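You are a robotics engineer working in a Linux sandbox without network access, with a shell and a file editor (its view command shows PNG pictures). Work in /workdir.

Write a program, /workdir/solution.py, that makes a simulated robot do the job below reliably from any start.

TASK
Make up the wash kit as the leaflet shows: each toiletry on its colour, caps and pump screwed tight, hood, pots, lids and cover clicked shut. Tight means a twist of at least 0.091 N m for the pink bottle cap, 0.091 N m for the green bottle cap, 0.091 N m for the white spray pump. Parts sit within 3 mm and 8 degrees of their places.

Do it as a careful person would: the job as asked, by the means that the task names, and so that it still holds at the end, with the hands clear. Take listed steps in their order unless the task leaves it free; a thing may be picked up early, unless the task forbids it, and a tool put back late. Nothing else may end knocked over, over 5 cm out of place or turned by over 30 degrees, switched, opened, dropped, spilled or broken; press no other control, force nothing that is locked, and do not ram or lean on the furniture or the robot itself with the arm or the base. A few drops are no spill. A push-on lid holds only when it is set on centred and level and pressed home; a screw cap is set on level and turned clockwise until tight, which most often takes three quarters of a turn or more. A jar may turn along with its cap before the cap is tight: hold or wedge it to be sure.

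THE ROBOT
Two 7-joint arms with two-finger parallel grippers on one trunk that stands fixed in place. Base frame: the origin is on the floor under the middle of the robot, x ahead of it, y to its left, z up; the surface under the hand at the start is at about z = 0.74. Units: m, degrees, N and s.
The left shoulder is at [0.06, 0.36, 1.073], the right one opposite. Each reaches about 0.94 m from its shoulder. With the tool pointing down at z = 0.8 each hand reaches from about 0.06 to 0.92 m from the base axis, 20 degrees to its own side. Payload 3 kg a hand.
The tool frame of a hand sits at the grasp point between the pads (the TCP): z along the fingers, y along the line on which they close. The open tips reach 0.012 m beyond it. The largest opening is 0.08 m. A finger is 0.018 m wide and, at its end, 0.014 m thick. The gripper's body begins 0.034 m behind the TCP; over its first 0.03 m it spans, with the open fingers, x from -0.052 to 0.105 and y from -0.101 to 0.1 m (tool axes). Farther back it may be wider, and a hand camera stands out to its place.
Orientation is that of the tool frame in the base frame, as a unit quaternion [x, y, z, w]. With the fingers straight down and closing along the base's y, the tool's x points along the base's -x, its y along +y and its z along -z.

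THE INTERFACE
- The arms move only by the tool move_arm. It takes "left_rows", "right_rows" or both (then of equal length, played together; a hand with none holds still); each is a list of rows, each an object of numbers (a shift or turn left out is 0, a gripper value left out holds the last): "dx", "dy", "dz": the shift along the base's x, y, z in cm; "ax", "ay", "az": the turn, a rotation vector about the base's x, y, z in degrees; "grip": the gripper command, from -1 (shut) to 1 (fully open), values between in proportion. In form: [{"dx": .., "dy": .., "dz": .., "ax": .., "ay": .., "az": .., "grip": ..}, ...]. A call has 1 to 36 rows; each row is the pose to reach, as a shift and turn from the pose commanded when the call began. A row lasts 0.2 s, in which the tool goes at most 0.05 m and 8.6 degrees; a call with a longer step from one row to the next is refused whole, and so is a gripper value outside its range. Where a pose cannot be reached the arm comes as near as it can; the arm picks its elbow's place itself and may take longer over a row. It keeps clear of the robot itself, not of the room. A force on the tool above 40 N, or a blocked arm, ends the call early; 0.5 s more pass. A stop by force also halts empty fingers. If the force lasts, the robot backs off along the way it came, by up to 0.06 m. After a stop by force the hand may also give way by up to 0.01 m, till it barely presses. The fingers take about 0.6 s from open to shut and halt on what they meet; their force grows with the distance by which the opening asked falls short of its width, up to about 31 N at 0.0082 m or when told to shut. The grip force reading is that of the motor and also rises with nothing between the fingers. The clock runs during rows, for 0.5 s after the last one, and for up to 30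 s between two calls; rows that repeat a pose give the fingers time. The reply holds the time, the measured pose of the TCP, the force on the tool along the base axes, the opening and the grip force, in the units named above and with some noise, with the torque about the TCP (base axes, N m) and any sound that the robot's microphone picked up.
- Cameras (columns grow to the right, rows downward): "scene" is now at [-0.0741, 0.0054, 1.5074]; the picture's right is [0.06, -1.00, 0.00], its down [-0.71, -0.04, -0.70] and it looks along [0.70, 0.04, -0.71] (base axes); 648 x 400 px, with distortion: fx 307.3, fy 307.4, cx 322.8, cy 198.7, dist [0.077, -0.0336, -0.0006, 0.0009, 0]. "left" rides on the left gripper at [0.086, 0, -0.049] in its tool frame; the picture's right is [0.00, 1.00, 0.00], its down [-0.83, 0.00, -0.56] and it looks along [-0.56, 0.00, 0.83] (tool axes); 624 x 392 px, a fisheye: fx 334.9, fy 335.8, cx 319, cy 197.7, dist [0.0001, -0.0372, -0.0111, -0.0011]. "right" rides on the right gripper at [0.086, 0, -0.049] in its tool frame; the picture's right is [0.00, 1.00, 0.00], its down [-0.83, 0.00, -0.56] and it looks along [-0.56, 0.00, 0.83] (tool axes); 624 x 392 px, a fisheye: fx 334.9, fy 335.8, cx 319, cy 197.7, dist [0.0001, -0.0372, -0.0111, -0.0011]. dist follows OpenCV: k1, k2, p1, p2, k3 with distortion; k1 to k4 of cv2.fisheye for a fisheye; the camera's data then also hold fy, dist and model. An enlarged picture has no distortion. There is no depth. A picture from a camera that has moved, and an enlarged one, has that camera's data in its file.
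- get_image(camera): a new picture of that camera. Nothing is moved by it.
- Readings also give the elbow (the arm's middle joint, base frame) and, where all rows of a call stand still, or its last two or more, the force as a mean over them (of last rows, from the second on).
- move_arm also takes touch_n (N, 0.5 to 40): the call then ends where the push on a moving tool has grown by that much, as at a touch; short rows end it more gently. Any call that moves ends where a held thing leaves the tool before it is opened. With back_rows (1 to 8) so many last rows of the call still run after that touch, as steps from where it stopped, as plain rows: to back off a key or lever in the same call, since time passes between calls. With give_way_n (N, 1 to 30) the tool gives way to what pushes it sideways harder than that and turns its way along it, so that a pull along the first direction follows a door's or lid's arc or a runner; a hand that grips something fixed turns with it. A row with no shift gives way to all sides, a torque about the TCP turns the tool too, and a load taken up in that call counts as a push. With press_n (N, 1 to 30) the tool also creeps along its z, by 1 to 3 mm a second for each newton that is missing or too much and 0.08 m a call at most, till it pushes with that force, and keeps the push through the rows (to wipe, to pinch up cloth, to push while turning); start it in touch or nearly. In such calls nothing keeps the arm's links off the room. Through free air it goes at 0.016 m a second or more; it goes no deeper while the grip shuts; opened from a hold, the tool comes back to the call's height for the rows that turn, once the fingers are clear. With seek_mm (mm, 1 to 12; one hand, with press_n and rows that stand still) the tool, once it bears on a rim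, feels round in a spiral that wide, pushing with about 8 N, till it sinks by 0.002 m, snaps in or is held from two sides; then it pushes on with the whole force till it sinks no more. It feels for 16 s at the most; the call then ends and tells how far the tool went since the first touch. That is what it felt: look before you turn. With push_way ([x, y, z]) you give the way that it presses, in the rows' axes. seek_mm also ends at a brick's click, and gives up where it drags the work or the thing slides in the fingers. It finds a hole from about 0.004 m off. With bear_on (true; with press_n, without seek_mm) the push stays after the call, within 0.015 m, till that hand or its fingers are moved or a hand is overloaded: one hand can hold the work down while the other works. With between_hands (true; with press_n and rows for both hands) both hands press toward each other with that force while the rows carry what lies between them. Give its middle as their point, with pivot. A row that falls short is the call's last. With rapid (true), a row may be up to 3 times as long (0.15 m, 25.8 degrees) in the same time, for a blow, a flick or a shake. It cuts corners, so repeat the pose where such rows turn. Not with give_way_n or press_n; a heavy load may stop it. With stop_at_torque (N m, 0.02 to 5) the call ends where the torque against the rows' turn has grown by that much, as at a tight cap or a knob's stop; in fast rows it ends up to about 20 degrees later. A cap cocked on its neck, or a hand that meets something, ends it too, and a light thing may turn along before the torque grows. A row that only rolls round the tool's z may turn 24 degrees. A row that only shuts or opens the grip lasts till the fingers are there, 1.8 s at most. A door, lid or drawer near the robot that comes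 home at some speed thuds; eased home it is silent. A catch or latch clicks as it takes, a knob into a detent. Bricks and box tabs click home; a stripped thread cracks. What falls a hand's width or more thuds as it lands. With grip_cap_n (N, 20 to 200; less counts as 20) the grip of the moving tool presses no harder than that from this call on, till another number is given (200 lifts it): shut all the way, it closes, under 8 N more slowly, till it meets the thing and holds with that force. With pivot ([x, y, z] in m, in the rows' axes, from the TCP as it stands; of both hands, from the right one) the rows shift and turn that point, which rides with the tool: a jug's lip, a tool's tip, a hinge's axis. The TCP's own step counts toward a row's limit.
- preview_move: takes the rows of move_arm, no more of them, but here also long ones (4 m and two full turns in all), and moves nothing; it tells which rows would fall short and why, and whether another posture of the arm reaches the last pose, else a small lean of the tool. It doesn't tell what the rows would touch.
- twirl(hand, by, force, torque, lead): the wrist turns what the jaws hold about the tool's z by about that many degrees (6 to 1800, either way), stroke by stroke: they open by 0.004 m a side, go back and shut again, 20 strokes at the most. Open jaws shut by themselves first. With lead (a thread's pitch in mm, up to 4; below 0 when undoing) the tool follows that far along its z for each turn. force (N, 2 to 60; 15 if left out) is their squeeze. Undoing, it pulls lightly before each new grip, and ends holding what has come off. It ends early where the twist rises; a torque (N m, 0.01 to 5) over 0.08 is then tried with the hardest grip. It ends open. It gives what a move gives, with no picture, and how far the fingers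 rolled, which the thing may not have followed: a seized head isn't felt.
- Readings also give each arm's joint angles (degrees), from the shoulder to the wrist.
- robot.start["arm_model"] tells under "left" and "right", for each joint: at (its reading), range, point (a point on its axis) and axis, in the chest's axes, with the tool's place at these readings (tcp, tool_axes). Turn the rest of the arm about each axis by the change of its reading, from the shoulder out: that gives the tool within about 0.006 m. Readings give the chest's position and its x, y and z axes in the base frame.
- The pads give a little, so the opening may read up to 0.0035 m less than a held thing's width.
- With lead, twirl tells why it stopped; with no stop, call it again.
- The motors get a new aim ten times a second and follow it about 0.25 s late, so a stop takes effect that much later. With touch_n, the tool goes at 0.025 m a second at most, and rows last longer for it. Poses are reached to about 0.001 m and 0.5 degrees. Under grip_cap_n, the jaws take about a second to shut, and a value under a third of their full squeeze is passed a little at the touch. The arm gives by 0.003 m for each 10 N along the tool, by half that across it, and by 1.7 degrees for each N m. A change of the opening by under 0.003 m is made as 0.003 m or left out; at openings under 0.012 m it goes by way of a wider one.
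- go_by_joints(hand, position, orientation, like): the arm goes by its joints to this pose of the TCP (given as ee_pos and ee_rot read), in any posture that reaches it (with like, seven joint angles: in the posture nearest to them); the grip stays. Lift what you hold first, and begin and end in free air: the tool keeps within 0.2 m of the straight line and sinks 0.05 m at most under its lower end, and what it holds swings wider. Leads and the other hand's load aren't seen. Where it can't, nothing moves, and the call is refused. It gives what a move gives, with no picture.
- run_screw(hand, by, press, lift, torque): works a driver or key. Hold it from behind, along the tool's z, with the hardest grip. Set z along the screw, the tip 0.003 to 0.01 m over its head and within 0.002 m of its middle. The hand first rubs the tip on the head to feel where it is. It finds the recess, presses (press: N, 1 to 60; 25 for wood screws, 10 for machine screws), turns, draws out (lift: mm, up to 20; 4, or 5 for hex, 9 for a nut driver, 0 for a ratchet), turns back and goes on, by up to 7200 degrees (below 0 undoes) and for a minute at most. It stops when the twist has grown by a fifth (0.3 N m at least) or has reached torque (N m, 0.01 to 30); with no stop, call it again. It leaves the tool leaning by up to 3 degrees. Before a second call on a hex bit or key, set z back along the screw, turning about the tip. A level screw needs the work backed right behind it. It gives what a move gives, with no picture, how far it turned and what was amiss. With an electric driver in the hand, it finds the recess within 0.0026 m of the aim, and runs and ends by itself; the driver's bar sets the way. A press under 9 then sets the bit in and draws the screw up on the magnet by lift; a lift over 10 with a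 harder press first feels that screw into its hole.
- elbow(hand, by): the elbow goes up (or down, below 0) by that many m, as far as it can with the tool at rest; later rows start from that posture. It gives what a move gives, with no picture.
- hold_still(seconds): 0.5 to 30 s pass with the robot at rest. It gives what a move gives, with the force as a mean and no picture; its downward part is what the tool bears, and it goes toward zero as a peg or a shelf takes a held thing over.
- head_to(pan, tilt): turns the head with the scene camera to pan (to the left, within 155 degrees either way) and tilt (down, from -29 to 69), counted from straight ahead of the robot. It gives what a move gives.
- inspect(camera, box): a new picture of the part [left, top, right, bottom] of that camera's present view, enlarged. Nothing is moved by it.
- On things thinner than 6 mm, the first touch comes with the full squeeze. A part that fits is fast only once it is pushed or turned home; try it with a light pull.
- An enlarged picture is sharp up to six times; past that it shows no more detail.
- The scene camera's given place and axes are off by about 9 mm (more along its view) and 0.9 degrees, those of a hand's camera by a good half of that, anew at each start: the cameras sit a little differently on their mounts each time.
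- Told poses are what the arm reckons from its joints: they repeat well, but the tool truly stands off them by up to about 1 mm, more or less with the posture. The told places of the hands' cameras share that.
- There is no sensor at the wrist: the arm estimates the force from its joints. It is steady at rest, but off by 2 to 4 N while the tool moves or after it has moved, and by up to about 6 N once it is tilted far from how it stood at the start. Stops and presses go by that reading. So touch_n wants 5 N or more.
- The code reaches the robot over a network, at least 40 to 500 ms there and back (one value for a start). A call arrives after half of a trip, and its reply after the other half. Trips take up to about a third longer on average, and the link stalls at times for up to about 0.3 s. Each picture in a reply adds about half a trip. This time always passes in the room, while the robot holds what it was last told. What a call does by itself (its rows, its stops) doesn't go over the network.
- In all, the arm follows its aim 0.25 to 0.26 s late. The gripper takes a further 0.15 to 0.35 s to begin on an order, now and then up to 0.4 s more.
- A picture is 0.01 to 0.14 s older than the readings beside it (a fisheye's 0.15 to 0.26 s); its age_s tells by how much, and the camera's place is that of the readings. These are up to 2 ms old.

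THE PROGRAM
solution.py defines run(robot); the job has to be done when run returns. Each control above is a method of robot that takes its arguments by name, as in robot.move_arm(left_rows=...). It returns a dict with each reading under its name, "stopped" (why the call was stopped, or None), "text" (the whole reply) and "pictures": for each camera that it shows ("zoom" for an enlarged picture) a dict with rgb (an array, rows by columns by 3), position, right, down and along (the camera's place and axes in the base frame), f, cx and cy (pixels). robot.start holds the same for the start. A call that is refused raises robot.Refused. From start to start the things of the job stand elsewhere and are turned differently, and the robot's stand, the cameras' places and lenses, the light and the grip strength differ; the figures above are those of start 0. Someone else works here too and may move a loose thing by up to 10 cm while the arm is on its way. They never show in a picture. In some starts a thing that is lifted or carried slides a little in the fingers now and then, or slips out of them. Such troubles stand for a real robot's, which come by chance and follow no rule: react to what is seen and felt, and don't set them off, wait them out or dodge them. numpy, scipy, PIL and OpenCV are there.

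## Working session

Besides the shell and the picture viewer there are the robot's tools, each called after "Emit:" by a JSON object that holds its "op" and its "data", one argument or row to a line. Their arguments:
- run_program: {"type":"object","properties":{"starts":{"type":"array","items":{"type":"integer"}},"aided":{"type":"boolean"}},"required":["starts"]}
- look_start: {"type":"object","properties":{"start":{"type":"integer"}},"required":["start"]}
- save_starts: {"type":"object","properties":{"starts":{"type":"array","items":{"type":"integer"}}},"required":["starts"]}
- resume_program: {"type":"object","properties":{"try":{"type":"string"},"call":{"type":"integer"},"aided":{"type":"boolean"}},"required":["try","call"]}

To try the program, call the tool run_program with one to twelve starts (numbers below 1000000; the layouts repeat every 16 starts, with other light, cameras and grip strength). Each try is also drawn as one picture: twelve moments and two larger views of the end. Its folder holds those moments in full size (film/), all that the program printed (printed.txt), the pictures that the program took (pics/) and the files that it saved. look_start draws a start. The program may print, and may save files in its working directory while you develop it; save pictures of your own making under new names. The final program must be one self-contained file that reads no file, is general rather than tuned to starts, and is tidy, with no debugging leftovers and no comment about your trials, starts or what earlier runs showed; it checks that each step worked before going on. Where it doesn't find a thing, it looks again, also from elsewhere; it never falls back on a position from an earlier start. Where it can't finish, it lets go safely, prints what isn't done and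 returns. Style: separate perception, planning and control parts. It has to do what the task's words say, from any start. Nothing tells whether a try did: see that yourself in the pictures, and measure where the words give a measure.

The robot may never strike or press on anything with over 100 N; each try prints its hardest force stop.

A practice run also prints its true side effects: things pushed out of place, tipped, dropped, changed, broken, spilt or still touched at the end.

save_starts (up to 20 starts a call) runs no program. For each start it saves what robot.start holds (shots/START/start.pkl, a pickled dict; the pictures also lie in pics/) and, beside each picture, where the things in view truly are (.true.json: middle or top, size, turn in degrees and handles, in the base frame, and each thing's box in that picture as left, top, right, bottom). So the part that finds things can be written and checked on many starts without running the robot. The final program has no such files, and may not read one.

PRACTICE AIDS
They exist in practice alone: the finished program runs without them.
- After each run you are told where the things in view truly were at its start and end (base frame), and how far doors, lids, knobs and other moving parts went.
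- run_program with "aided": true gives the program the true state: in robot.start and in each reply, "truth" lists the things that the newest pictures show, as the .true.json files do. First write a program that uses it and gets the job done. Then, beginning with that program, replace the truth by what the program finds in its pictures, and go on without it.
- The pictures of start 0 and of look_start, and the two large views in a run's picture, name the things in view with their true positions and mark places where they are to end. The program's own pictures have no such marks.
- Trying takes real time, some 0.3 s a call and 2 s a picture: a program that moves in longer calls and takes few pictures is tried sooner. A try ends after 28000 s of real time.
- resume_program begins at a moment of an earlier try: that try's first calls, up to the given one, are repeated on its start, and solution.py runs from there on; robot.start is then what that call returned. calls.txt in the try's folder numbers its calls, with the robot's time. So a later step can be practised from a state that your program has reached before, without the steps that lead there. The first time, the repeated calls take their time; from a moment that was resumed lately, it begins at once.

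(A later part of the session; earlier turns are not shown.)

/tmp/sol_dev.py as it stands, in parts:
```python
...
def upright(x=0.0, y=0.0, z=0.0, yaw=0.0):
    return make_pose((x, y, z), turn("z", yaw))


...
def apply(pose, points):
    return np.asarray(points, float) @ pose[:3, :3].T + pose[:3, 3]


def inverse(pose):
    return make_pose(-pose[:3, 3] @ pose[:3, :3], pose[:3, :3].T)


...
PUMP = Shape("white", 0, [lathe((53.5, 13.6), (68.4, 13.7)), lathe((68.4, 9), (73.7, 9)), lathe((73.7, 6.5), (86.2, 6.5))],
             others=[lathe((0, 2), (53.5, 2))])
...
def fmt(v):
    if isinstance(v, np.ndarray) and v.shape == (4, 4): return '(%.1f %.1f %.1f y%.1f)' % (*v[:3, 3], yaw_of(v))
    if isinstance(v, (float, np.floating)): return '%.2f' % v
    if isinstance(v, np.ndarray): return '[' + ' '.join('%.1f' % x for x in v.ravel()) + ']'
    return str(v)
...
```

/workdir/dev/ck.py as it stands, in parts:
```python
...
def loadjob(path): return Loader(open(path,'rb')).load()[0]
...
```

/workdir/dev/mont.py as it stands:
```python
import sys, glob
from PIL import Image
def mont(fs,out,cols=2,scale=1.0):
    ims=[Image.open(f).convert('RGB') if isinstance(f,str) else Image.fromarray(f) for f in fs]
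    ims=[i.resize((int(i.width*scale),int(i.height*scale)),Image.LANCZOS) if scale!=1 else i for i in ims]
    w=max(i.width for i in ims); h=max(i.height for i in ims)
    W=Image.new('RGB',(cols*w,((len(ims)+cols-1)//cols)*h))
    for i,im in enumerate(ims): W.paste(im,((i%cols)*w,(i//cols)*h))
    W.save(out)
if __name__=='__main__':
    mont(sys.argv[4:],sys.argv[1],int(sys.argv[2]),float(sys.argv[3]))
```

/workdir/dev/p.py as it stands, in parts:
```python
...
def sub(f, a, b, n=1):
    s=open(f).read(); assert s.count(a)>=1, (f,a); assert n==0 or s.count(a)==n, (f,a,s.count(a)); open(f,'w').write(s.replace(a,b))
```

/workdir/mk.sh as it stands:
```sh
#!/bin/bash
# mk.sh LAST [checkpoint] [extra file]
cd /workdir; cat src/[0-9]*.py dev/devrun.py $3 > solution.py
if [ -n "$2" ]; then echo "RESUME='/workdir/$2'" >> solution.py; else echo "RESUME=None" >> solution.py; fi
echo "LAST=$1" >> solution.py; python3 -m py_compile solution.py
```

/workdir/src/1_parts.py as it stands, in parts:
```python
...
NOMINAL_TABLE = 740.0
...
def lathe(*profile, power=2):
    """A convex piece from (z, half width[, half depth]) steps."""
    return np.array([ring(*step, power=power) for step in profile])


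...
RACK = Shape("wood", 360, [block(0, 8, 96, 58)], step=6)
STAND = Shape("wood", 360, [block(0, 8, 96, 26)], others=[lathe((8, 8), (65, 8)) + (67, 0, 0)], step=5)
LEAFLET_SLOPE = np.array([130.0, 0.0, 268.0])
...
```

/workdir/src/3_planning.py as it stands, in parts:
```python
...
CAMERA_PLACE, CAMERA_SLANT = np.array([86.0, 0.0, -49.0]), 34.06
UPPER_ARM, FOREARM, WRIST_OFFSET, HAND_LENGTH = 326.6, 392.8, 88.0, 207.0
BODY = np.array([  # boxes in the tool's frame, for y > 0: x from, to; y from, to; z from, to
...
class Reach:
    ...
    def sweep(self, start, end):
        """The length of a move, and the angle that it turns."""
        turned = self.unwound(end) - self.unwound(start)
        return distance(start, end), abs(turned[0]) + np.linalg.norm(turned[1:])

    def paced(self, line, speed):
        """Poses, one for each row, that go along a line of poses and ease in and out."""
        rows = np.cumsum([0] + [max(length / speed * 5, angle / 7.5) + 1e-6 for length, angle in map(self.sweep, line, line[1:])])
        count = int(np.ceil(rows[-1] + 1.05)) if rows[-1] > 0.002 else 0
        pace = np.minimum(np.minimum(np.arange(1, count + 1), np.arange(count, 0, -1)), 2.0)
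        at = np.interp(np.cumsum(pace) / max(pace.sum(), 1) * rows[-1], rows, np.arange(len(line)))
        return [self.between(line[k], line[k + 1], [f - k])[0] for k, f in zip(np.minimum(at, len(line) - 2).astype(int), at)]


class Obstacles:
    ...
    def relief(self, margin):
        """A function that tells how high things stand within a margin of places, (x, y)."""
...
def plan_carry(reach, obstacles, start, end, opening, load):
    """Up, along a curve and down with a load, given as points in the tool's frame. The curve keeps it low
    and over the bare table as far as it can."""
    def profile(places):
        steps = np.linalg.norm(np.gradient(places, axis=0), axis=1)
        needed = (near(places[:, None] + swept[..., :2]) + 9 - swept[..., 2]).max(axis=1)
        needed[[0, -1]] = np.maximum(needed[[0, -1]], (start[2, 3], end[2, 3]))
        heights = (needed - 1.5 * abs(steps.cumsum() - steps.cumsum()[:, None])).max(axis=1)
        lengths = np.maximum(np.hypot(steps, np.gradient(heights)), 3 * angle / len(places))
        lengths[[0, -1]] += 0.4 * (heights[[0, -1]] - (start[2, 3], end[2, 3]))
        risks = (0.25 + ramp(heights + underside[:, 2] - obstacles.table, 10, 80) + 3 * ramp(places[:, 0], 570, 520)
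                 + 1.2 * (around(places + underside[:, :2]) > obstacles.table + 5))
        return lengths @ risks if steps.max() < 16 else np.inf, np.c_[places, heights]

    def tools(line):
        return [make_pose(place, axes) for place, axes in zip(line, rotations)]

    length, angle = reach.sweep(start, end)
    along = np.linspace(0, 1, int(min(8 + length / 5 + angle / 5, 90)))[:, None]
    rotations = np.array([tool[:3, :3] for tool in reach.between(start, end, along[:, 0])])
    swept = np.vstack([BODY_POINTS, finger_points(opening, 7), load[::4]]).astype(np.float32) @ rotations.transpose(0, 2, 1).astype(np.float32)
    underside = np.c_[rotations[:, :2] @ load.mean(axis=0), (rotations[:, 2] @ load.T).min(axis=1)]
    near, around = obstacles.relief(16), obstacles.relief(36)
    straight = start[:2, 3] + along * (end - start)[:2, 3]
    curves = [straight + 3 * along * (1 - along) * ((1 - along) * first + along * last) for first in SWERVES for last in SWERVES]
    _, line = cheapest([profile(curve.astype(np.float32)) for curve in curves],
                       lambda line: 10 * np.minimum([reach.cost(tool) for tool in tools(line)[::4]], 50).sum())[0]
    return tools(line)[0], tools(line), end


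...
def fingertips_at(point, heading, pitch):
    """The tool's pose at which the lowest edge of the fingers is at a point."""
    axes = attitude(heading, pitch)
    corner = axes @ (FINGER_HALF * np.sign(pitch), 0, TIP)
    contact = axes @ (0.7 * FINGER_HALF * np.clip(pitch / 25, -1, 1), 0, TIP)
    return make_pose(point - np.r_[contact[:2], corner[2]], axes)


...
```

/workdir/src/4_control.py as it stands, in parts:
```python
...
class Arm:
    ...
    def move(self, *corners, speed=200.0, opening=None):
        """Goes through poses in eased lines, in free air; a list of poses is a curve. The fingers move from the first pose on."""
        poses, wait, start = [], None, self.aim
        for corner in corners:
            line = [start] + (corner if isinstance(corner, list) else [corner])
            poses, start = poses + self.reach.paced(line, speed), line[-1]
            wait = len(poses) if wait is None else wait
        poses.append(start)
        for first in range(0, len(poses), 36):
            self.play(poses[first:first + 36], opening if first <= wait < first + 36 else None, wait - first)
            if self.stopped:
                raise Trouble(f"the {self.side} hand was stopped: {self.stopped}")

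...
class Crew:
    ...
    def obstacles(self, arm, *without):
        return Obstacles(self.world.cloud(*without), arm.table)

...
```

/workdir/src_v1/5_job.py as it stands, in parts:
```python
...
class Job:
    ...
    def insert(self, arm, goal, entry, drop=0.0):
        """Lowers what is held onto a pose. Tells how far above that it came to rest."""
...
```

```bash
cd /workdir; ./mk.sh 99 ""
```

```text
(no output)
```

Emit:
{"op": "run_program", "data": {
  "starts": [30,49,50,52],
  "aided": true
}}

```text
start 30: the program ran to its end; ended at 736 s after 362 calls; force stops 1, the hardest at 130 N; side effects: none; picture: runs/042_start30/film.png
truly, at the start (base frame, m): grey wash case middle [0.765, 0.016, 0.752], turned -88.0 degrees; long divider middle [0.882, 0.326, 0.757], turned -71.0 degrees; short divider middle [0.845, 0.313, 0.757], turned -71.0 degrees; short divider middle [0.807, 0.3, 0.757], turned -71.0 degrees; pink travel bottle middle [0.732, 0.158, 0.777], turned -57.0 degrees; white bottle nozzle middle [0.696, -0.14, 0.756], turned -98.0 degrees; green travel bottle middle [0.678, 0.225, 0.777], turned -96.0 degrees; white bottle nozzle middle [0.689, -0.197, 0.756], turned -98.0 degrees; blue spray bottle middle [0.715, 0.29, 0.777], turned -76.0 degrees; orange cream pot middle [0.65, 0.072, 0.753], turned -91.0 degrees; yellow soap holder middle [0.596, 0.164, 0.748], turned -93.0 degrees; small soap cake middle [0.634, 0.323, 0.75], turned -90.0 degrees; small black tube middle [0.64, 0.428, 0.784], turned -86.0 degrees; pink bottle cap middle [0.612, -0.229, 0.752], turned -127.0 degrees; green bottle cap middle [0.595, -0.168, 0.752], turned -100.0 degrees; white spray pump middle [0.678, -0.275, 0.795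], turned -98.0 degrees
truly, at the end (base frame, m): grey wash case middle [0.692, 0.147, 0.752], turned -79.0 degrees; long divider middle [0.692, 0.147, 0.753], turned -79.0 degrees; short divider middle [0.686, 0.173, 0.753], turned 11.0 degrees; short divider middle [0.696, 0.121, 0.754], turned 11.0 degrees; pink travel bottle middle [0.707, 0.205, 0.781], turned -78.0 degrees; white bottle nozzle middle [0.707, 0.205, 0.819], turned -94.0 degrees; green travel bottle middle [0.718, 0.152, 0.781], turned -81.0 degrees; white bottle nozzle middle [0.718, 0.152, 0.819], turned -4.0 degrees; blue spray bottle middle [0.728, 0.099, 0.781], turned -81.0 degrees; orange cream pot middle [0.562, 0.071, 0.753], turned -107.0 degrees; yellow soap holder middle [0.596, 0.164, 0.748], turned -93.0 degrees; small soap cake middle [0.634, 0.323, 0.75], turned -90.0 degrees; small black tube middle [0.64, 0.428, 0.784], turned -86.0 degrees; pink bottle cap middle [0.612, -0.229, 0.752], turned -127.0 degrees; green bottle cap middle [0.595, -0.168, 0.752], turned -100.0 degrees; white spray pump middle [0.672, -0.333, 0.753], turned 5.0 degrees
FAILED step 11 ['pump'] <run_path>.Trouble: the right hand was stopped: stopped in row 9 (right hand): the force on the tool passed its limit at 130 N (the readings are from 
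amiss [] left ['pump', 'pink cap', 'green cap', 'hood', 'soap holder', 'orange pot', 'tube', 'soap', 'purple pot', 'soap lid', 'pot lid', 'cover']

start 49: the program ran to its end; ended at 708 s after 404 calls; force stops 2, the hardest at 50 N; side effects: wk pump is still touched; picture: runs/042_start49/film.png
truly, at the start (base frame, m): grey wash case middle [0.697, -0.019, 0.752], turned -86.0 degrees; long divider middle [0.896, 0.296, 0.757], turned -93.0 degrees; short divider middle [0.856, 0.298, 0.757], turned -93.0 degrees; short divider middle [0.816, 0.3, 0.757], turned -93.0 degrees; pink travel bottle middle [0.802, 0.049, 0.777], turned -90.0 degrees; white bottle nozzle middle [0.677, -0.212, 0.756], turned -84.0 degrees; green travel bottle middle [0.831, 0.147, 0.777], turned -74.0 degrees; white bottle nozzle middle [0.684, -0.269, 0.756], turned -84.0 degrees; blue spray bottle middle [0.726, 0.236, 0.777], turned -83.0 degrees; orange cream pot middle [0.636, 0.144, 0.753], turned -81.0 degrees; yellow soap holder middle [0.558, 0.181, 0.748], turned -90.0 degrees; small soap cake middle [0.67, 0.232, 0.75], turned -96.0 degrees; small black tube middle [0.715, 0.45, 0.784], turned -74.0 degrees; pink bottle cap middle [0.585, -0.107, 0.752], turned -128.0 degrees; green bottle cap middle [0.566, -0.177, 0.752], turned -75.0 degrees; white spray pump middle [0.692, -0.347, 0.795], turned -84.0 degrees
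truly, at the end (base frame, m): grey wash case middle [0.661, 0.217, 0.752], turned -82.0 degrees; long divider middle [0.661, 0.216, 0.753], turned -82.0 degrees; short divider middle [0.657, 0.243, 0.753], turned 8.0 degrees; short divider middle [0.665, 0.19, 0.753], turned 8.0 degrees; pink travel bottle middle [0.678, 0.275, 0.781], turned -81.0 degrees; white bottle nozzle middle [0.679, 0.275, 0.819], turned -64.0 degrees; green travel bottle middle [0.686, 0.22, 0.781], turned -72.0 degrees; white bottle nozzle middle [0.686, 0.22, 0.819], turned -5.0 degrees; blue spray bottle middle [0.695, 0.168, 0.781], turned -83.0 degrees; orange cream pot middle [0.63, 0.323, 0.753], turned -74.0 degrees; yellow soap holder middle [0.558, 0.181, 0.748], turned -90.0 degrees; small soap cake middle [0.676, 0.324, 0.75], turned -164.0 degrees; small black tube middle [0.715, 0.45, 0.784], turned -74.0 degrees; pink bottle cap middle [0.585, -0.107, 0.752], turned -128.0 degrees; green bottle cap middle [0.566, -0.177, 0.752], turned -75.0 degrees; white spray pump middle [0.675, -0.073, 0.814], turned -88.0 degrees
FAILED step 11 ['pump'] <run_path>.Trouble: the right hand was stopped: stopped in row 8 (right hand): the force on the tool passed its limit at 50 N (the readings are from a

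start 50: the program ran to its end; ended at 133 s after 58 calls; force stops 1, the hardest at 44 N; side effects: none; picture: runs/042_start50/film.png
truly, at the start (base frame, m): grey wash case middle [0.689, 0.006, 0.752], turned -99.0 degrees; long divider middle [0.852, 0.287, 0.757], turned -94.0 degrees; short divider middle [0.812, 0.29, 0.757], turned -94.0 degrees; short divider middle [0.772, 0.293, 0.757], turned -94.0 degrees; pink travel bottle middle [0.728, 0.141, 0.777], turned -83.0 degrees; white bottle nozzle middle [0.722, -0.203, 0.756], turned -105.0 degrees; green travel bottle middle [0.676, 0.212, 0.777], turned -51.0 degrees; white bottle nozzle middle [0.707, -0.259, 0.756], turned -105.0 degrees; blue spray bottle middle [0.679, 0.327, 0.777], turned -93.0 degrees; orange cream pot middle [0.573, 0.167, 0.753], turned -96.0 degrees; yellow soap holder middle [0.573, 0.247, 0.748], turned -81.0 degrees; small soap cake middle [0.601, 0.347, 0.75], turned -92.0 degrees; small black tube middle [0.603, 0.417, 0.784], turned -91.0 degrees; pink bottle cap middle [0.553, -0.208, 0.752], turned -61.0 degrees; green bottle cap middle [0.611, -0.168, 0.752], turned -57.0 degrees; white spray pump middle [0.686, -0.335, 0.795], turned -105.0 degrees
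truly, at the end (base frame, m): grey wash case middle [0.603, 0.013, 0.752], turned -99.0 degrees; long divider middle [0.852, 0.287, 0.757], turned -94.0 degrees; short divider middle [0.812, 0.29, 0.757], turned -94.0 degrees; short divider middle [0.772, 0.293, 0.757], turned -94.0 degrees; pink travel bottle middle [0.728, 0.141, 0.777], turned -83.0 degrees; white bottle nozzle middle [0.722, -0.203, 0.756], turned -105.0 degrees; green travel bottle middle [0.676, 0.212, 0.777], turned -51.0 degrees; white bottle nozzle middle [0.707, -0.259, 0.756], turned -105.0 degrees; blue spray bottle middle [0.679, 0.327, 0.777], turned -93.0 degrees; orange cream pot middle [0.573, 0.167, 0.753], turned -96.0 degrees; yellow soap holder middle [0.573, 0.247, 0.748], turned -81.0 degrees; small soap cake middle [0.601, 0.347, 0.75], turned -92.0 degrees; small black tube middle [0.603, 0.417, 0.784], turned -91.0 degrees; pink bottle cap middle [0.553, -0.208, 0.752], turned -61.0 degrees; green bottle cap middle [0.611, -0.168, 0.752], turned -57.0 degrees; white spray pump middle [0.686, -0.335, 0.795], turned -105.0 degrees
FAILED step 0 [] <run_path>.Trouble: the case is not seen well enough
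amiss [] left ['long divider', 'first short divider', 'second short divider', 'pink bottle', 'green bottle', 'blue bottle', 'first nozzle', 'second nozzle', 'pump', 'pink cap', 'green cap', 'hood', 'soap holder', 'orange pot', 'tube', 'soap', 'purple pot', 'soap lid', 'pot lid', 'cover']

start 52: the program ran to its end; ended at 643 s after 354 calls; force stops 0; side effects: none; picture: runs/042_start52/film.png
truly, at the start (base frame, m): grey wash case middle [0.754, 0.012, 0.752], turned -81.0 degrees; long divider middle [0.854, 0.326, 0.757], turned -98.0 degrees; short divider middle [0.814, 0.331, 0.757], turned -98.0 degrees; short divider middle [0.775, 0.337, 0.757], turned -98.0 degrees; pink travel bottle middle [0.685, 0.146, 0.777], turned -105.0 degrees; white bottle nozzle middle [0.668, -0.227, 0.756], turned -76.0 degrees; green travel bottle middle [0.791, 0.166, 0.777], turned -101.0 degrees; white bottle nozzle middle [0.682, -0.283, 0.756], turned -76.0 degrees; blue spray bottle middle [0.705, 0.263, 0.777], turned -100.0 degrees; orange cream pot middle [0.64, 0.074, 0.753], turned -87.0 degrees; yellow soap holder middle [0.602, 0.223, 0.748], turned -60.0 degrees; small soap cake middle [0.646, 0.334, 0.75], turned -89.0 degrees; small black tube middle [0.551, 0.385, 0.784], turned -71.0 degrees; pink bottle cap middle [0.556, -0.131, 0.752], turned -84.0 degrees; green bottle cap middle [0.564, -0.026, 0.752], turned -78.0 degrees; white spray pump middle [0.701, -0.358, 0.795], turned -76.0 degrees
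truly, at the end (base frame, m): grey wash case middle [0.685, 0.153, 0.752], turned -117.0 degrees; long divider middle [0.685, 0.153, 0.753], turned -117.0 degrees; short divider middle [0.698, 0.177, 0.753], turned -28.0 degrees; short divider middle [0.673, 0.129, 0.753], turned -27.0 degrees; pink travel bottle middle [0.73, 0.186, 0.781], turned -117.0 degrees; white bottle nozzle middle [0.732, 0.185, 0.822], turned -103.0 degrees; green travel bottle middle [0.705, 0.138, 0.781], turned -117.0 degrees; white bottle nozzle middle [0.705, 0.138, 0.819], turned -44.0 degrees; blue spray bottle middle [0.683, 0.089, 0.781], turned -109.0 degrees; orange cream pot middle [0.561, 0.13, 0.753], turned -57.0 degrees; yellow soap holder middle [0.602, 0.223, 0.748], turned -60.0 degrees; small soap cake middle [0.646, 0.334, 0.75], turned -89.0 degrees; small black tube middle [0.551, 0.385, 0.784], turned -71.0 degrees; pink bottle cap middle [0.556, -0.131, 0.752], turned -84.0 degrees; green bottle cap middle [0.564, -0.026, 0.752], turned -78.0 degrees; white spray pump middle [0.708, -0.272, 0.762], turned 65.0 degrees
FAILED step 11 ['pump'] <run_path>.Trouble: there is no way to pick up the pump
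amiss [] left ['pump', 'pink cap', 'green cap', 'hood', 'soap holder', 'orange pot', 'tube', 'soap', 'purple pot', 'soap lid', 'pot lid', 'cover']
```

```bash
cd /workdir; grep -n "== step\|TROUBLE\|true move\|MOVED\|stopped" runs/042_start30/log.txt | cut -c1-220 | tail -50
```

```text
45:== step 0 done; resume ck01 at call 59; t 163 cpu 47
57:      true move orange cream pot [650.0 71.0 753.0] -> [561.0 71.0 774.0] tilt 0 yaw -106.0
59:      true move orange cream pot [561.0 71.0 774.0] -> [561.0 71.0 757.0] tilt 0 yaw -106.0
80:      true move grey wash case [766.0 16.0 752.0] -> [671.0 1.0 752.0] tilt 0 yaw -90.0
89:#115 TROUBLE there is no way to take the second short divider | w9.0 f[0.6 -0.2 1.3] 
100:      true move blue spray bottle [715.0 290.0 778.0] -> [550.0 262.0 798.0] tilt 1 yaw -76.0
102:      true move blue spray bottle [550.0 262.0 798.0] -> [550.0 262.0 782.0] tilt 1 yaw -76.0
109:      true move long divider [882.0 326.0 757.0] -> [846.0 313.0 757.0] tilt 0 yaw -71.0
110:== step 1 done; resume ck02 at call 141; t 312 cpu 12
125:      true move long divider [847.0 313.0 758.0] -> [671.0 2.0 794.0] tilt 0 yaw -90.0
128:      true move long divider [671.0 2.0 793.0] -> [672.0 3.0 784.0] tilt 4 yaw -90.0
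130:      true move long divider [672.0 3.0 784.0] -> [673.0 2.0 754.0] tilt 0 yaw -90.0
135:== step 2 done; resume ck03 at call 163; t 360 cpu 4
156:== step 3 done; resume ck04 at call 187; t 408 cpu 4
161:== step 4 done; resume ck05 at call 197; t 426 cpu 0
183:== step 5 done; resume ck06 at call 218; t 470 cpu 4
196:      true move pink travel bottle [732.0 158.0 778.0] -> [701.0 56.0 822.0] tilt 1 yaw -89.0
199:      true move pink travel bottle [701.0 56.0 822.0] -> [701.0 56.0 805.0] tilt 1 yaw -89.0
201:      true move pink travel bottle [701.0 56.0 805.0] -> [701.0 56.0 782.0] tilt 1 yaw -89.0
206:== step 6 done; resume ck07 at call 239; t 505 cpu 2
220:      true move green travel bottle [678.0 225.0 778.0] -> [701.0 1.0 821.0] tilt 1 yaw -92.0
223:      true move green travel bottle [701.0 1.0 821.0] -> [701.0 1.0 804.0] tilt 1 yaw -92.0
225:      true move green travel bottle [701.0 2.0 805.0] -> [702.0 1.0 782.0] tilt 1 yaw -92.0
230:== step 7 done; resume ck08 at call 263; t 548 cpu 3
245:      true move blue spray bottle [550.0 262.0 778.0] -> [701.0 -52.0 822.0] tilt 1 yaw -92.0
248:      true move blue spray bottle [701.0 -52.0 822.0] -> [701.0 -52.0 805.0] tilt 1 yaw -92.0
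250:      true move blue spray bottle [701.0 -52.0 805.0] -> [701.0 -52.0 782.0] tilt 1 yaw -92.0
255:== step 8 done; resume ck09 at call 284; t 588 cpu 3
275:== step 9 done; resume ck10 at call 310; t 636 cpu 3
295:== step 10 done; resume ck11 at call 335; t 681 cpu 3
308:      true move grey wash case [674.0 2.0 752.0] -> [692.0 147.0 752.0] tilt 0 yaw -79.0
309:      true move long divider [674.0 2.0 753.0] -> [692.0 147.0 753.0] tilt 0 yaw -79.0
310:      true move pink travel bottle [701.0 56.0 781.0] -> [707.0 205.0 781.0] tilt 0 yaw -78.0
311:      true move green travel bottle [701.0 2.0 781.0] -> [718.0 152.0 781.0] tilt 0 yaw -81.0
312:      true move blue spray bottle [701.0 -52.0 781.0] -> [728.0 99.0 781.0] tilt 0 yaw -81.0
313:      true move white spray pump [677.0 -274.0 795.0] -> [695.0 -54.0 886.0] tilt 14 yaw -93.0
318:#351 TROUBLE the blue bottle is not where it was | w26.4 f[-1.2 -0.3 -1.1] 
319:      true move white spray pump [695.0 -54.0 886.0] -> [686.0 -170.0 806.0] tilt 9 yaw -87.0
320:      stopped #352 stopped in row 9 (right hand): the force on the tool passed its limit at 130 N (the readings are from after the stop); the commanded pose is now the m
353:    raise Trouble(f"the {self.side} hand was stopped: {self.stopped}")
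354:<run_path>.Trouble: the right hand was stopped: stopped in row 9 (right hand): the force on the tool passed its limit at 130 N (the readings are from after the stop); the commanded pose is now the measured one
356:      true move white spray pump [686.0 -170.0 806.0] -> [677.0 -269.0 870.0] tilt 10 yaw -84.0
357:      true move white spray pump [678.0 -270.0 870.0] -> [677.0 -271.0 797.0] tilt 10 yaw -84.0
358:      true move white spray pump [677.0 -271.0 797.0] -> [670.0 -273.0 784.0] tilt 36 yaw -72.0
359:      true move white spray pump [670.0 -273.0 784.0] -> [672.0 -333.0 753.0] tilt 90 yaw 5.0
```

```bash
cd /workdir; cut -c1-220 runs/042_start50/log.txt | tail -40; cat dev/lg.sh
```

```text
#54   identified rack (812.7 289.9 739.0 y-94.4) 0.90 None
#54     option 0.89 0.89 (703.9 -270.8 739.1 y-105.1) 0.00 None
#54   identified stand (703.9 -270.8 739.1 y-105.1) 0.89 None
#54     option 0.86 0.86 (602.6 416.8 738.9 y-94.3) 0.01 None
#54   identified tube (602.6 416.8 738.9 y-94.3) 0.86 None ERR [-0.4 -0.2] -3
#54     option 0.92 1.15 (573.0 166.9 738.9 y-90.0) 0.00 None
#54   identified orange pot (573.0 166.9 738.9 y-90.0) 0.92 None ERR [-0.0 -0.1] 
#54     option 0.89 1.10 (668.7 398.3 738.9 y-90.0) 0.00 None
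#54     option 0.61 0.68 (571.3 -384.9 739.0 y-90.0) 0.00 None
#54   identified purple pot (668.7 398.3 738.9 y-90.0) 0.89 None
#54     option 0.87 0.87 (571.4 -384.9 738.9 y-90.0) 0.00 None
#54   identified pot lid (571.4 -384.9 738.9 y-90.0) 0.87 None
#54     option 0.92 1.18 (572.7 246.9 739.1 y-81.1) 0.00 None
#54     option 0.67 0.77 (828.7 -116.0 739.1 y-86.0) 0.00 None
#54   identified soap holder (572.7 246.9 739.1 y-81.1) 0.92 None ERR [-0.3 -0.1] -0
#54     option 0.92 0.92 (821.8 -111.0 739.0 y-89.7) 0.00 None
#54     option 0.75 0.75 (821.2 -112.0 739.0 y-158.3) 0.00 None
#54   identified soap lid (821.8 -111.0 739.0 y-89.7) 0.92 None
#54     option 0.87 0.87 (599.6 346.9 739.1 y-92.5) 0.00 None
#54   identified soap (599.6 346.9 739.1 y-92.5) 0.87 None ERR [-1.4 -0.1] -1
#54     option 0.87 0.87 (553.5 -209.2 739.0 y-90.0) 0.00 None
#54   identified pink cap (553.5 -209.2 739.0 y-90.0) 0.87 None ERR [0.5 -1.2] 
#54     option 0.94 0.94 (612.1 -168.1 739.1 y-90.0) 0.00 None
#54   identified green cap (612.1 -168.1 739.1 y-90.0) 0.94 None ERR [1.1 -0.1] 
#54     option 0.92 0.92 (619.7 -302.0 739.0 y-90.0) 0.00 None
#54   identified hood (619.7 -302.0 739.0 y-90.0) 0.92 None
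      true move grey wash case [689.0 6.0 752.0] -> [603.0 13.0 752.0] tilt 0 yaw -99.0
      stopped #56 stopped in row 3 (left hand): the force on the tool passed its limit at 44 N (the readings are from after the stop); the commanded pose is now the mea
#56 touched left 763.13 738.52 (550.0 60.0 738.5 y0.0)
Traceback (most recent call last):
  File "solution.py", line 2293, in run
    try: step(*arguments)
         ~~~~^^^^^^^^^^^^
  File "solution.py", line 1612, in survey
    self.calibrate(arm, wide[arm] + close[arm], 0)
    ~~~~~~~~~~~~~~^^^^^^^^^^^^^^^^^^^^^^^^^^^^^^^^
  File "solution.py", line 1524, in calibrate
    raise Trouble("the case is not seen well enough")
<run_path>.Trouble: the case is not seen well enough

#!/bin/bash
# lg.sh RUN FROM TO : log lines between calls
awk -v a=$2 -v b=${3:-99999} '{ if ($1 ~ /^#/) n=substr($1,2)+0; if (n>=a && n<=b) print }' runs/$1/log.txt | grep -v "^  File\|^    [a-z~^ ]*[~^]\+$\|^    [a-z]\|^Traceback\|true move.*tilt [012] " | cut -c1-${W:-170}
```

```bash
cd /workdir; sed -n 296,322p runs/042_start30/log.txt | cut -c1-220; sed -n 343,356p runs/042_start30/calls.txt | cut -c1-300; echo; W=200 dev/lg.sh 042_start49 365 410 | head -70
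```

```text
#337   look over
#337     still pink cap 0.87
#337     still green cap 0.87
#337     still hood 0.87
#337     still soap lid 0.87
#337     still pot lid 0.87
#339   saw blue bottle (699.3 -51.0 743.6 y-90.2) 0.97 moved [-0.1 0.2 0.1] 0.00 ERR [-1.7 1.0] 2
#341   saw pump (676.7 -272.9 751.5 y-97.8) 0.99 moved [-0.2 1.5 0.0] -0.00 ERR [-0.3 0.1] 
#342   plan pump right 0.10 take [37.2 -0.0 0.0] put [29.8 -0.0 0.0] at [0.0 0.0 69.0] drop 0.00
#344   saw pump (676.5 -272.8 751.5 y-97.8) 0.91 moved [-0.1 0.0 0.0] -0.00 ERR [-0.5 0.2] 
#347   took pump error [-0.1 -0.4 0.1] 35.30 j[-26  39 -13] m[537  16  36] | w26.4 f[-0.3 0.9 -0.6] 
#348   in hand pump 0.89 [0.3 0.1 -0.1] [0.0 0.0 0.0]
      true move grey wash case [674.0 2.0 752.0] -> [692.0 147.0 752.0] tilt 0 yaw -79.0
      true move long divider [674.0 2.0 753.0] -> [692.0 147.0 753.0] tilt 0 yaw -79.0
      true move pink travel bottle [701.0 56.0 781.0] -> [707.0 205.0 781.0] tilt 0 yaw -78.0
      true move green travel bottle [701.0 2.0 781.0] -> [718.0 152.0 781.0] tilt 0 yaw -81.0
      true move blue spray bottle [701.0 -52.0 781.0] -> [728.0 99.0 781.0] tilt 0 yaw -81.0
      true move white spray pump [677.0 -274.0 795.0] -> [695.0 -54.0 886.0] tilt 14 yaw -93.0
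      TRUE SLIDE pump [5.4 -0.8 -3.6] tilt 14
#350   carried pump 0.53 0.88 [-1.1 0.1 -1.9] [0.1 7.8 -0.0]
#350   SLID
#351   saw blue bottle (699.9 -51.2 743.5 y-90.2) 0.06 moved [0.6 -0.3 0.0] -0.00 ERR [-28.1 -150.2] -9
#351 TROUBLE the blue bottle is not where it was | w26.4 f[-1.2 -0.3 -1.1] 
      true move white spray pump [695.0 -54.0 886.0] -> [686.0 -170.0 806.0] tilt 9 yaw -87.0
      stopped #352 stopped in row 9 (right hand): the force on the tool passed its limit at 130 N (the readings are from after the stop); the commanded pose is now the m
Traceback (most recent call last):
  File "solution.py", line 1984, in persist
343 695.8 s move_arm
344 696.2 s inspect
345 698.0 s move_arm
346 699.6 s move_arm
347 701.3 s move_arm
348 701.7 s inspect
349 707.8 s move_arm
350 708.2 s inspect
351 708.8 s inspect
352 712.9 s move_arm
353 716.0 s move_arm
354 717.5 s move_arm
355 719.1 s move_arm
356 720.7 s move_arm

#366   saw green bottle (681.2 60.2 743.5 y-86.8) 0.99 moved [0.5 0.1 0.1] 0.00 ERR [-0.8 1.2] -5
#368   saw second nozzle (682.2 -267.7 747.7 y-83.8) 1.00 moved [-0.4 1.0 0.2] -0.00 ERR [-0.8 0.3] 
#369   plan second nozzle right 0.81 take [-38.8 -0.0 0.0] put [33.2 -0.0 0.0] at [0.0 0.0 20.0] drop 0.00
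#371   saw second nozzle (682.4 -267.6 747.6 y-83.8) 0.99 moved [0.2 0.0 0.1] 0.00 ERR [-0.6 0.4] 
#374   took second nozzle error [0.0 0.1 -0.1] 18.00 j[-14  32  56] m[548  92  31] | w18.9 f[2.7 -0.9 1.2] 
#375   in hand second nozzle 0.82 [-1.4 -1.0 -0.1] [-0.0 0.1 0.0]
#377   carried second nozzle 0.82 0.82 [0.0 -0.0 0.0] [-0.0 -0.0 0.0]
#378   saw green bottle (681.3 59.8 743.7 y-86.8) 0.81 moved [0.1 -0.4 0.2] -0.00 ERR [-0.7 0.8] -5
#379   over [0.0 -0.2 0.4] [-0.1 -0.1 -0.2]
#380   lowered [0.5 0.3 0.9] [-0.1 -0.1 -0.2] | w18.9 f[2.4 -0.5 2.1] touch
#381   pressed 8 [-0.4 0.4 0.3] j[-27  57  14] m[660  46  53] | w18.9 f[2.5 -0.2 7.6] 
#386   saw case (656.4 59.2 739.4 y-86.8) 1.00 moved [-0.1 -0.1 -0.1] 0.02 ERR [-0.6 1.2] 0
#386   saw second nozzle (681.2 60.1 810.2 y-86.8) 1.00 moved [-0.0 0.4 -0.0] -0.00 ERR [-0.8 1.1] 
#386   CHECK second nozzle [0.5 -2.2] 0.00
== step 10 done; resume ck11 at call 386; t 678 cpu 3
#388   look over
#388     still pink cap 0.87
#388     still green cap 0.87
#388     still hood 0.87
#388     still soap lid 0.87
#388     still pot lid 0.87
#388     still cover 0.84
#390   saw blue bottle (685.2 6.7 743.6 y-86.8) 0.95 moved [0.2 -0.9 0.1] -0.00 ERR [-0.8 -0.3] 1
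#392   saw pump (689.9 -345.8 751.6 y-83.8) 1.00 moved [-1.2 0.3 0.1] -0.00 ERR [-1.1 1.2] 
#393   plan pump right 0.05 take [36.2 -0.0 0.0] put [33.2 -0.0 0.0] at [0.0 0.0 69.0] drop 0.00
#395   saw pump (689.9 -346.4 751.7 y-83.8) 0.89 moved [0.1 -0.5 0.2] -0.00 ERR [-1.1 0.6] 
#398   took pump error [0.1 0.0 -0.1] 31.40 j[-22  39 -21] m[545  10  37] | w26.2 f[2.5 -0.4 1.4] 
#399   in hand pump 0.78 [0.6 -0.3 -0.0] [0.0 -0.1 0.0]
      true move grey wash case [657.0 58.0 752.0] -> [660.0 219.0 760.0] tilt 6 yaw -82.0
      true move long divider [657.0 59.0 753.0] -> [661.0 218.0 762.0] tilt 6 yaw -82.0
      true move pink travel bottle [680.0 115.0 781.0] -> [678.0 279.0 784.0] tilt 6 yaw -81.0
      true move green travel bottle [682.0 59.0 781.0] -> [684.0 224.0 790.0] tilt 6 yaw -72.0
      true move blue spray bottle [686.0 7.0 781.0] -> [693.0 173.0 795.0] tilt 6 yaw -83.0
      true move white spray pump [691.0 -347.0 795.0] -> [681.0 3.0 889.0] tilt 12 yaw -88.0
      TRUE SLIDE pump [5.9 -0.1 -6.7] tilt 12
#401   carried pump 0.37 0.75 [-0.5 0.2 -4.9] [0.1 3.9 -0.0]
#401   SLID
#402   saw blue bottle (685.2 7.5 743.5 y-86.8) 0.02 moved [-0.0 0.8 0.0] 0.00 ERR [-7.8 -165.5] -4
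#402 TROUBLE the blue bottle is not where it was | w26.2 f[2.0 -0.7 -2.1] 
      true move white spray pump [682.0 3.0 889.0] -> [670.0 -63.0 813.0] tilt 9 yaw -88.0
      stopped #403 stopped in row 8 (right hand): the force on the tool passed its limit at 50 N (the readings are from after the stop); the commanded pose is now the me
<run_path>.Missing: the blue bottle is not where it was

During handling of the above exception, another exception occurred:

<run_path>.Trouble: the right hand was stopped: stopped in row 8 (right hand): the force on the tool passed its limit at 50 N (the readings are from after the stop); the commanded pose is now the meas

      true move white spray pump [670.0 -63.0 813.0] -> [673.0 -69.0 815.0] tilt 7 yaw -88.0
      stopped #404 stopped in row 4 (right hand): the force on the tool passed its limit at 44 N (the readings are from after the stop); the commanded pose is now the me
<run_path>.Trouble: the right hand was stopped: stopped in row 4 (right hand): the force on the tool passed its limit at 44 N (the readings are from after the stop); the commanded pose is now the meas
```

```bash
cd /workdir; cat dev/ck.py; ls runs/042_start30 | head -30; ls runs/042_start30/film
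```

```text
import sys, glob, pickle, json
sys.path.insert(0,'/workdir/dev')
src=''.join(open(f).read() for f in sorted(glob.glob('/workdir/src/[0-9]*.py')))+open('/workdir/dev/devrun.py').read()
open('/tmp/sol_dev.py','w').write(src); sys.path.insert(0,'/tmp')
from sol_dev import *
from mont import mont
from PIL import Image
def loadjob(path): return Loader(open(path,'rb')).load()[0]
def load(f):
    f=f.replace('.png','')
    p=json.load(open(f+'.json')); p={k:(np.array(v) if isinstance(v,list) else v) for k,v in p.items()}; p['rgb']=np.array(Image.open(f+'.png').convert('RGB')); return p
def draw(view,sight,im=None):
    im=view.picture['rgb'].copy() if im is None else im
    if sight is not None and sight.edges is not None:
        e=sight.edges; m=abs(e.misfit(view,sight.pose))<max(.4,1.6/view.scale(sight.pose[:3,3]))
        for q,ok,s in zip(view.project(apply(sight.pose,e.points)),m,e.strength): cv2.circle(im,tuple(np.rint(q).astype(int)),2,(0,255,255) if ok and s>.5 else (255,0,0),-1)
    return im
import re, os
def pic(run, call):
    calls=[int(l.split()[0]) for l in open(run+'/calls.txt') if l.strip().endswith('inspect')]
    fs=sorted(glob.glob(run+'/pics/*_zoom.json'),key=lambda f:int(os.path.basename(f).split('_')[0]))
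    return load(fs[calls[len(calls)-len(fs):].index(call)].replace('.json',''))
def saws(run, name):
    out=[]; side='left'
    for l in open(run+'/log.txt'):
        m=re.match(r'#(\d+) +saw (.*?) \((\S+) (\S+) (\S+) y(\S+)\) (\S+)',l)
        if m and name in m[2]: out.append((int(m[1]),m[2],upright(*map(float,m.groups()[2:6])),float(m[7])))
    return out
calls.txt
ck01.pkl
ck02.pkl
ck03.pkl
ck04.pkl
ck05.pkl
ck06.pkl
ck07.pkl
ck08.pkl
ck09.pkl
ck10.pkl
ck11.pkl
film
film.png
fit0062.jpg
fit0064.jpg
fit0067.jpg
fit0071.jpg
fit0073.jpg
fit0078.jpg
fit0080.jpg
fit0083.jpg
fit0087.jpg
fit0089.jpg
fit0098c.jpg
fit0101c.jpg
fit0108.jpg
fit0117.jpg
fit0119.jpg
fit0122.jpg
00_0s.png
01_27s.png
02_61s.png
03_82s.png
04_147s.png
05_199s.png
06_257s.png
07_322s.png
08_412s.png
09_484s.png
10_608s.png
11_736s.png
```

```bash
cd /workdir; cat > /tmp/t1.py <<'E'
import sys; sys.path.insert(0,'/workdir/dev')
from ck import *
job=loadjob('runs/042_start30/ck11.pkl'); w=job.world; arm=job.crew.right
grasp=fingertips_at(np.array((0,0,56.)),0,0)
start=upright(676.5,-272.8,751.5,37.2)@grasp
end=upright(699.3,-51,743.6+9.5+86,29.8)@grasp
load=apply(inverse(grasp),PUMP.points)
a,line,b=plan_carry(arm.reach,job.crew.obstacles(arm,'pump'),start,end,26.4,load)
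print(fmt(start),fmt(end))
for p in line[::3]: print(fmt(p))
print(load[::4][:,2].min(), load[::4][:,2].max(), load[:,2].max())
E
python3 /tmp/t1.py
```

```text
(676.5 -272.8 820.5 y0.0) (699.3 -51.0 908.1 y0.0)
(676.5 -272.8 882.2 y0.0)
(677.7 -260.9 882.2 y0.0)
(678.9 -249.0 876.3 y0.0)
(680.2 -237.2 858.3 y0.0)
(681.4 -225.3 840.4 y0.0)
(682.6 -213.4 825.2 y0.0)
(683.8 -201.5 825.2 y0.0)
(685.0 -189.6 825.2 y0.0)
(686.3 -177.7 825.2 y0.0)
(687.5 -165.9 825.2 y0.0)
(688.7 -154.0 825.2 y0.0)
(689.9 -142.1 825.2 y0.0)
(691.2 -130.2 825.2 y0.0)
(692.4 -118.3 836.5 y0.0)
(693.6 -106.4 854.4 y0.0)
(694.8 -94.6 872.3 y0.0)
(696.0 -82.7 890.2 y0.0)
(697.3 -70.8 896.2 y0.0)
(698.5 -58.9 896.2 y0.0)
-17.200000000000003 69.0 69.0
```

```bash
cd /workdir; python3 dev/mont.py /tmp/m.png 3 0.8 runs/042_start30/fit0337.jpg runs/042_start30/fit0339.jpg runs/042_start30/fit0348.jpg runs/042_start30/fit0350.jpg runs/042_start30/fit0351.jpg runs/042_start30/film/11_736s.png; W=200 dev/lg.sh 042_start52 325 360 | head -60
```

```text
#325   saw pump (699.9 -358.1 750.9 y-75.7) 0.02 moved [-0.3 -1.7 0.0] 0.00 ERR [-8.1 -86.1] 
#325 TROUBLE the pump is not where it was | w34.4 f[0.1 0.3 0.4] 
#327   search pump
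#329   search pump
#329     option 0.91 0.91 (676.5 -247.0 779.9 y51.1) 114.41 fallen
#329     option 0.91 0.91 (676.7 -245.7 778.1 y54.3) 112.89 fallen
#329     option 0.90 0.90 (676.5 -247.1 780.0 y51.4) 114.54 fallen
#329   identified pump (676.5 -247.0 779.9 y51.1) 0.91 fallen ERR [-0.4 1.0] 
#335   examine pump
#335   examine pump
#335   examine pump
#335     option 0.82 0.82 (677.4 -244.9 778.3 y51.3) 112.75 fallen
#335     option 0.82 0.82 (677.3 -246.2 779.6 y49.4) 114.18 fallen
#335     option 0.81 0.81 (677.3 -246.1 779.6 y49.3) 114.16 fallen
#335     option 0.81 0.81 (677.3 -246.1 779.6 y50.2) 114.18 fallen
#335   identified pump (677.4 -244.9 778.3 y51.3) 0.82 fallen ERR [-0.3 1.4] 
#337   saw blue bottle (682.8 89.5 743.0 y-117.2) 0.84 moved [0.4 -0.5 0.0] -0.00 ERR [-0.2 0.5] -8
#340   saw blue bottle (682.1 88.9 743.0 y-117.2) 0.87 moved [-0.7 -0.6 -0.0] 0.00 ERR [-0.9 -0.1] -8
#340 TROUBLE there is no way to pick up the pump | w27.3 f[-0.9 0.8 -2.1] 
#343   saw blue bottle (682.8 89.8 743.1 y-117.2) 0.84 moved [0.7 0.9 0.2] -0.00 ERR [-0.2 0.8] -8
#346   saw blue bottle (681.8 88.3 743.0 y-117.2) 0.89 moved [-0.9 -1.4 -0.0] 0.00 ERR [-1.2 -0.7] -8
#346 TROUBLE there is no way to pick up the pump | w27.3 f[-0.6 -0.7 -0.4] 
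#349   saw blue bottle (682.9 89.4 743.2 y-117.2) 0.85 moved [1.1 1.1 0.3] -0.00 ERR [-0.1 0.4] -8
#352   saw blue bottle (682.2 88.5 743.0 y-117.2) 0.87 moved [-0.8 -0.9 0.0] 0.00 ERR [-0.8 -0.5] -8
#352 TROUBLE there is no way to pick up the pump | w27.3 f[-1.3 0.8 -0.7] 
<run_path>.Trouble: there is no way to pick up the pump
```

View /tmp/m.png

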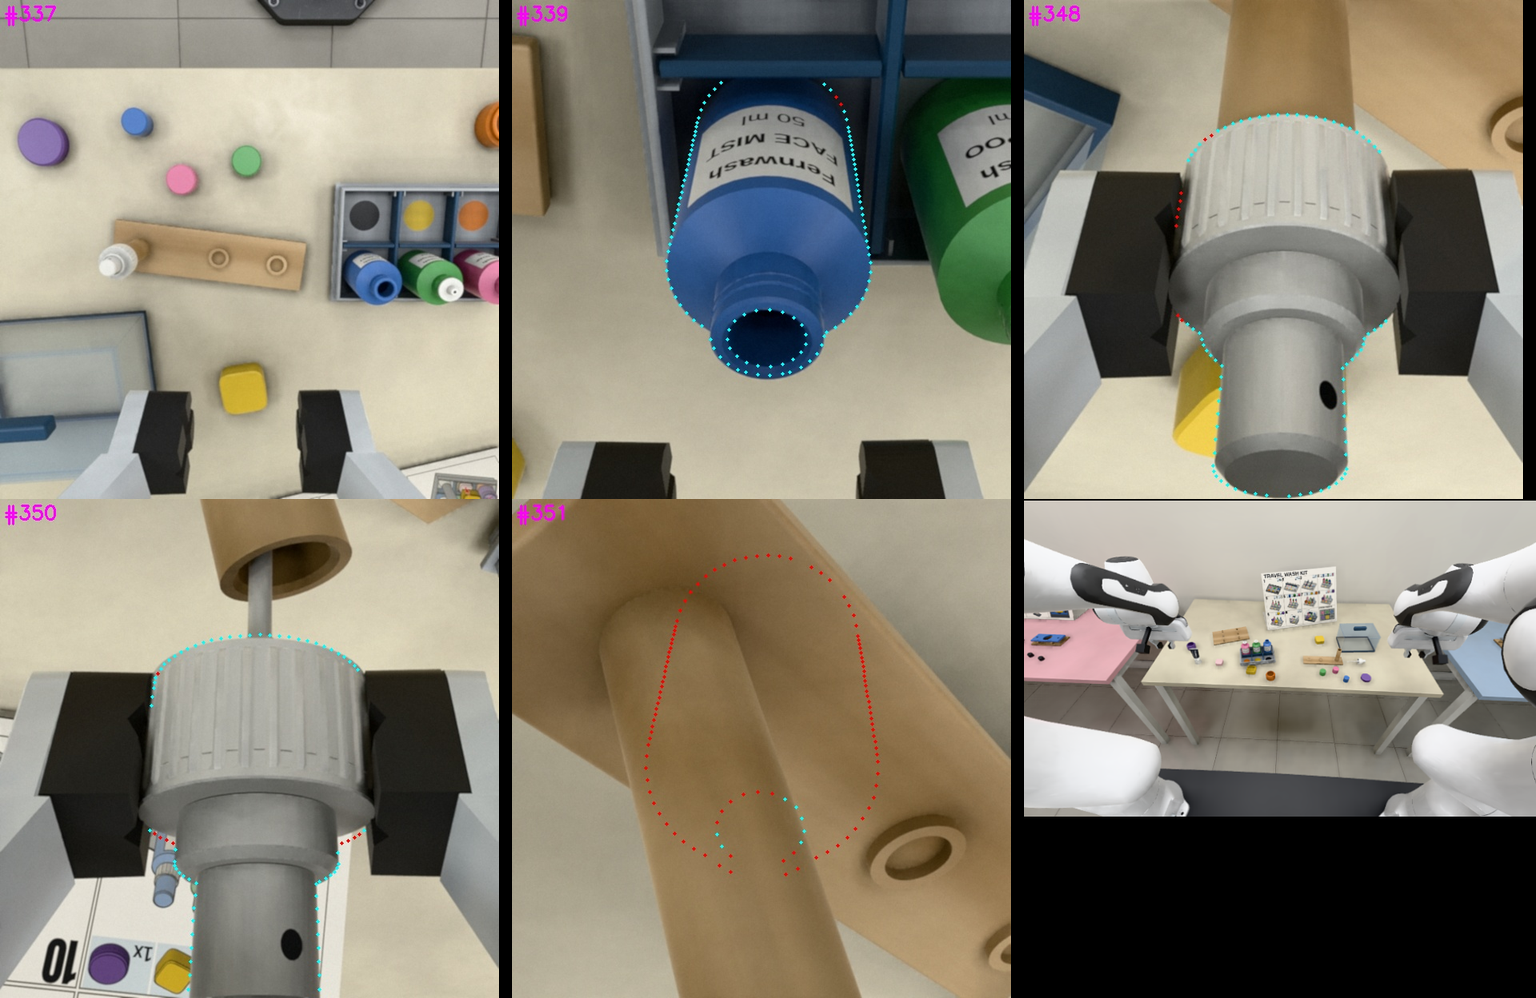

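```bash
cd /workdir; cat dev/p.py; python3 - <<'E'
import sys; sys.path.insert(0,'/workdir/dev')
from p import sub
sub('src/3_planning.py','''        """Poses, one for each row, that go along a line of poses and ease in and out."""
        rows = np.cumsum([0] + [max(length / speed * 5, angle / 7.5) + 1e-6 for length, angle in map(self.sweep, line, line[1:])])
''','''        """Poses, one for each row, that go along a line of poses, ease in and out, and sink slowly where they may meet something."""
        def duration(start, end):
            length, angle = self.sweep(start, end)
            sunk = min(start[2, 3], CLEAR_HEIGHT) - min(end[2, 3], CLEAR_HEIGHT)
            return max(length / speed * 5, sunk / SINKING * 5, angle / 7.5) + 1e-6

        rows = np.cumsum([0, *map(duration, line, line[1:])])
''')
sub('src/3_planning.py','''UPPER_ARM, FOREARM,''','''CLEAR_HEIGHT, SINKING = NOMINAL_TABLE + 240, 55.0
UPPER_ARM, FOREARM,''')
sub('src/3_planning.py','''+ 9 - swept[..., 2]).max(axis=1)
        needed[[0, -1]] = np.maximum(needed[[0, -1]], (start[2, 3], end[2, 3]))''','''+ 14 - swept[..., 2]).max(axis=1)
        needed[[0, -1]] = np.maximum(needed[[0, -1]] + (6, 0), (start[2, 3], end[2, 3]))''')
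sub('src/3_planning.py','obstacles.relief(16), obstacles.relief(36)','obstacles.relief(20), obstacles.relief(36)')
sub('src/1_parts.py','lathe((8, 8), (65, 8))','lathe((8, 10), (65, 10))')
sub('src/4_control.py','''            poses, start = poses + self.reach.paced(line, speed), line[-1]
''','''            poses, start = poses + self.reach.paced(line, speed) + line[-1:] * bool(self.grasp), line[-1]
''')
E
grep -h "true move" runs/03[5-9]*/log.txt runs/04[0-2]*/log.txt | wc -l; grep -h "still" runs/042*/log.txt | awk '{print $NF}' | sort -n | head -20 | tr '\n' ' '; grep -h MOVED runs/042*/log.txt
```

```text
import re
def sub(f, a, b, n=1):
    s=open(f).read(); assert s.count(a)>=1, (f,a); assert n==0 or s.count(a)==n, (f,a,s.count(a)); open(f,'w').write(s.replace(a,b))
1088
0.34 0.41 0.62 0.68 0.70 0.70 0.70 0.72 0.72 0.73 0.74 0.76 0.76 0.76 0.76 0.77 0.77 0.78 0.78 0.78 #217   MOVED blue bottle
#225   MOVED orange pot
```

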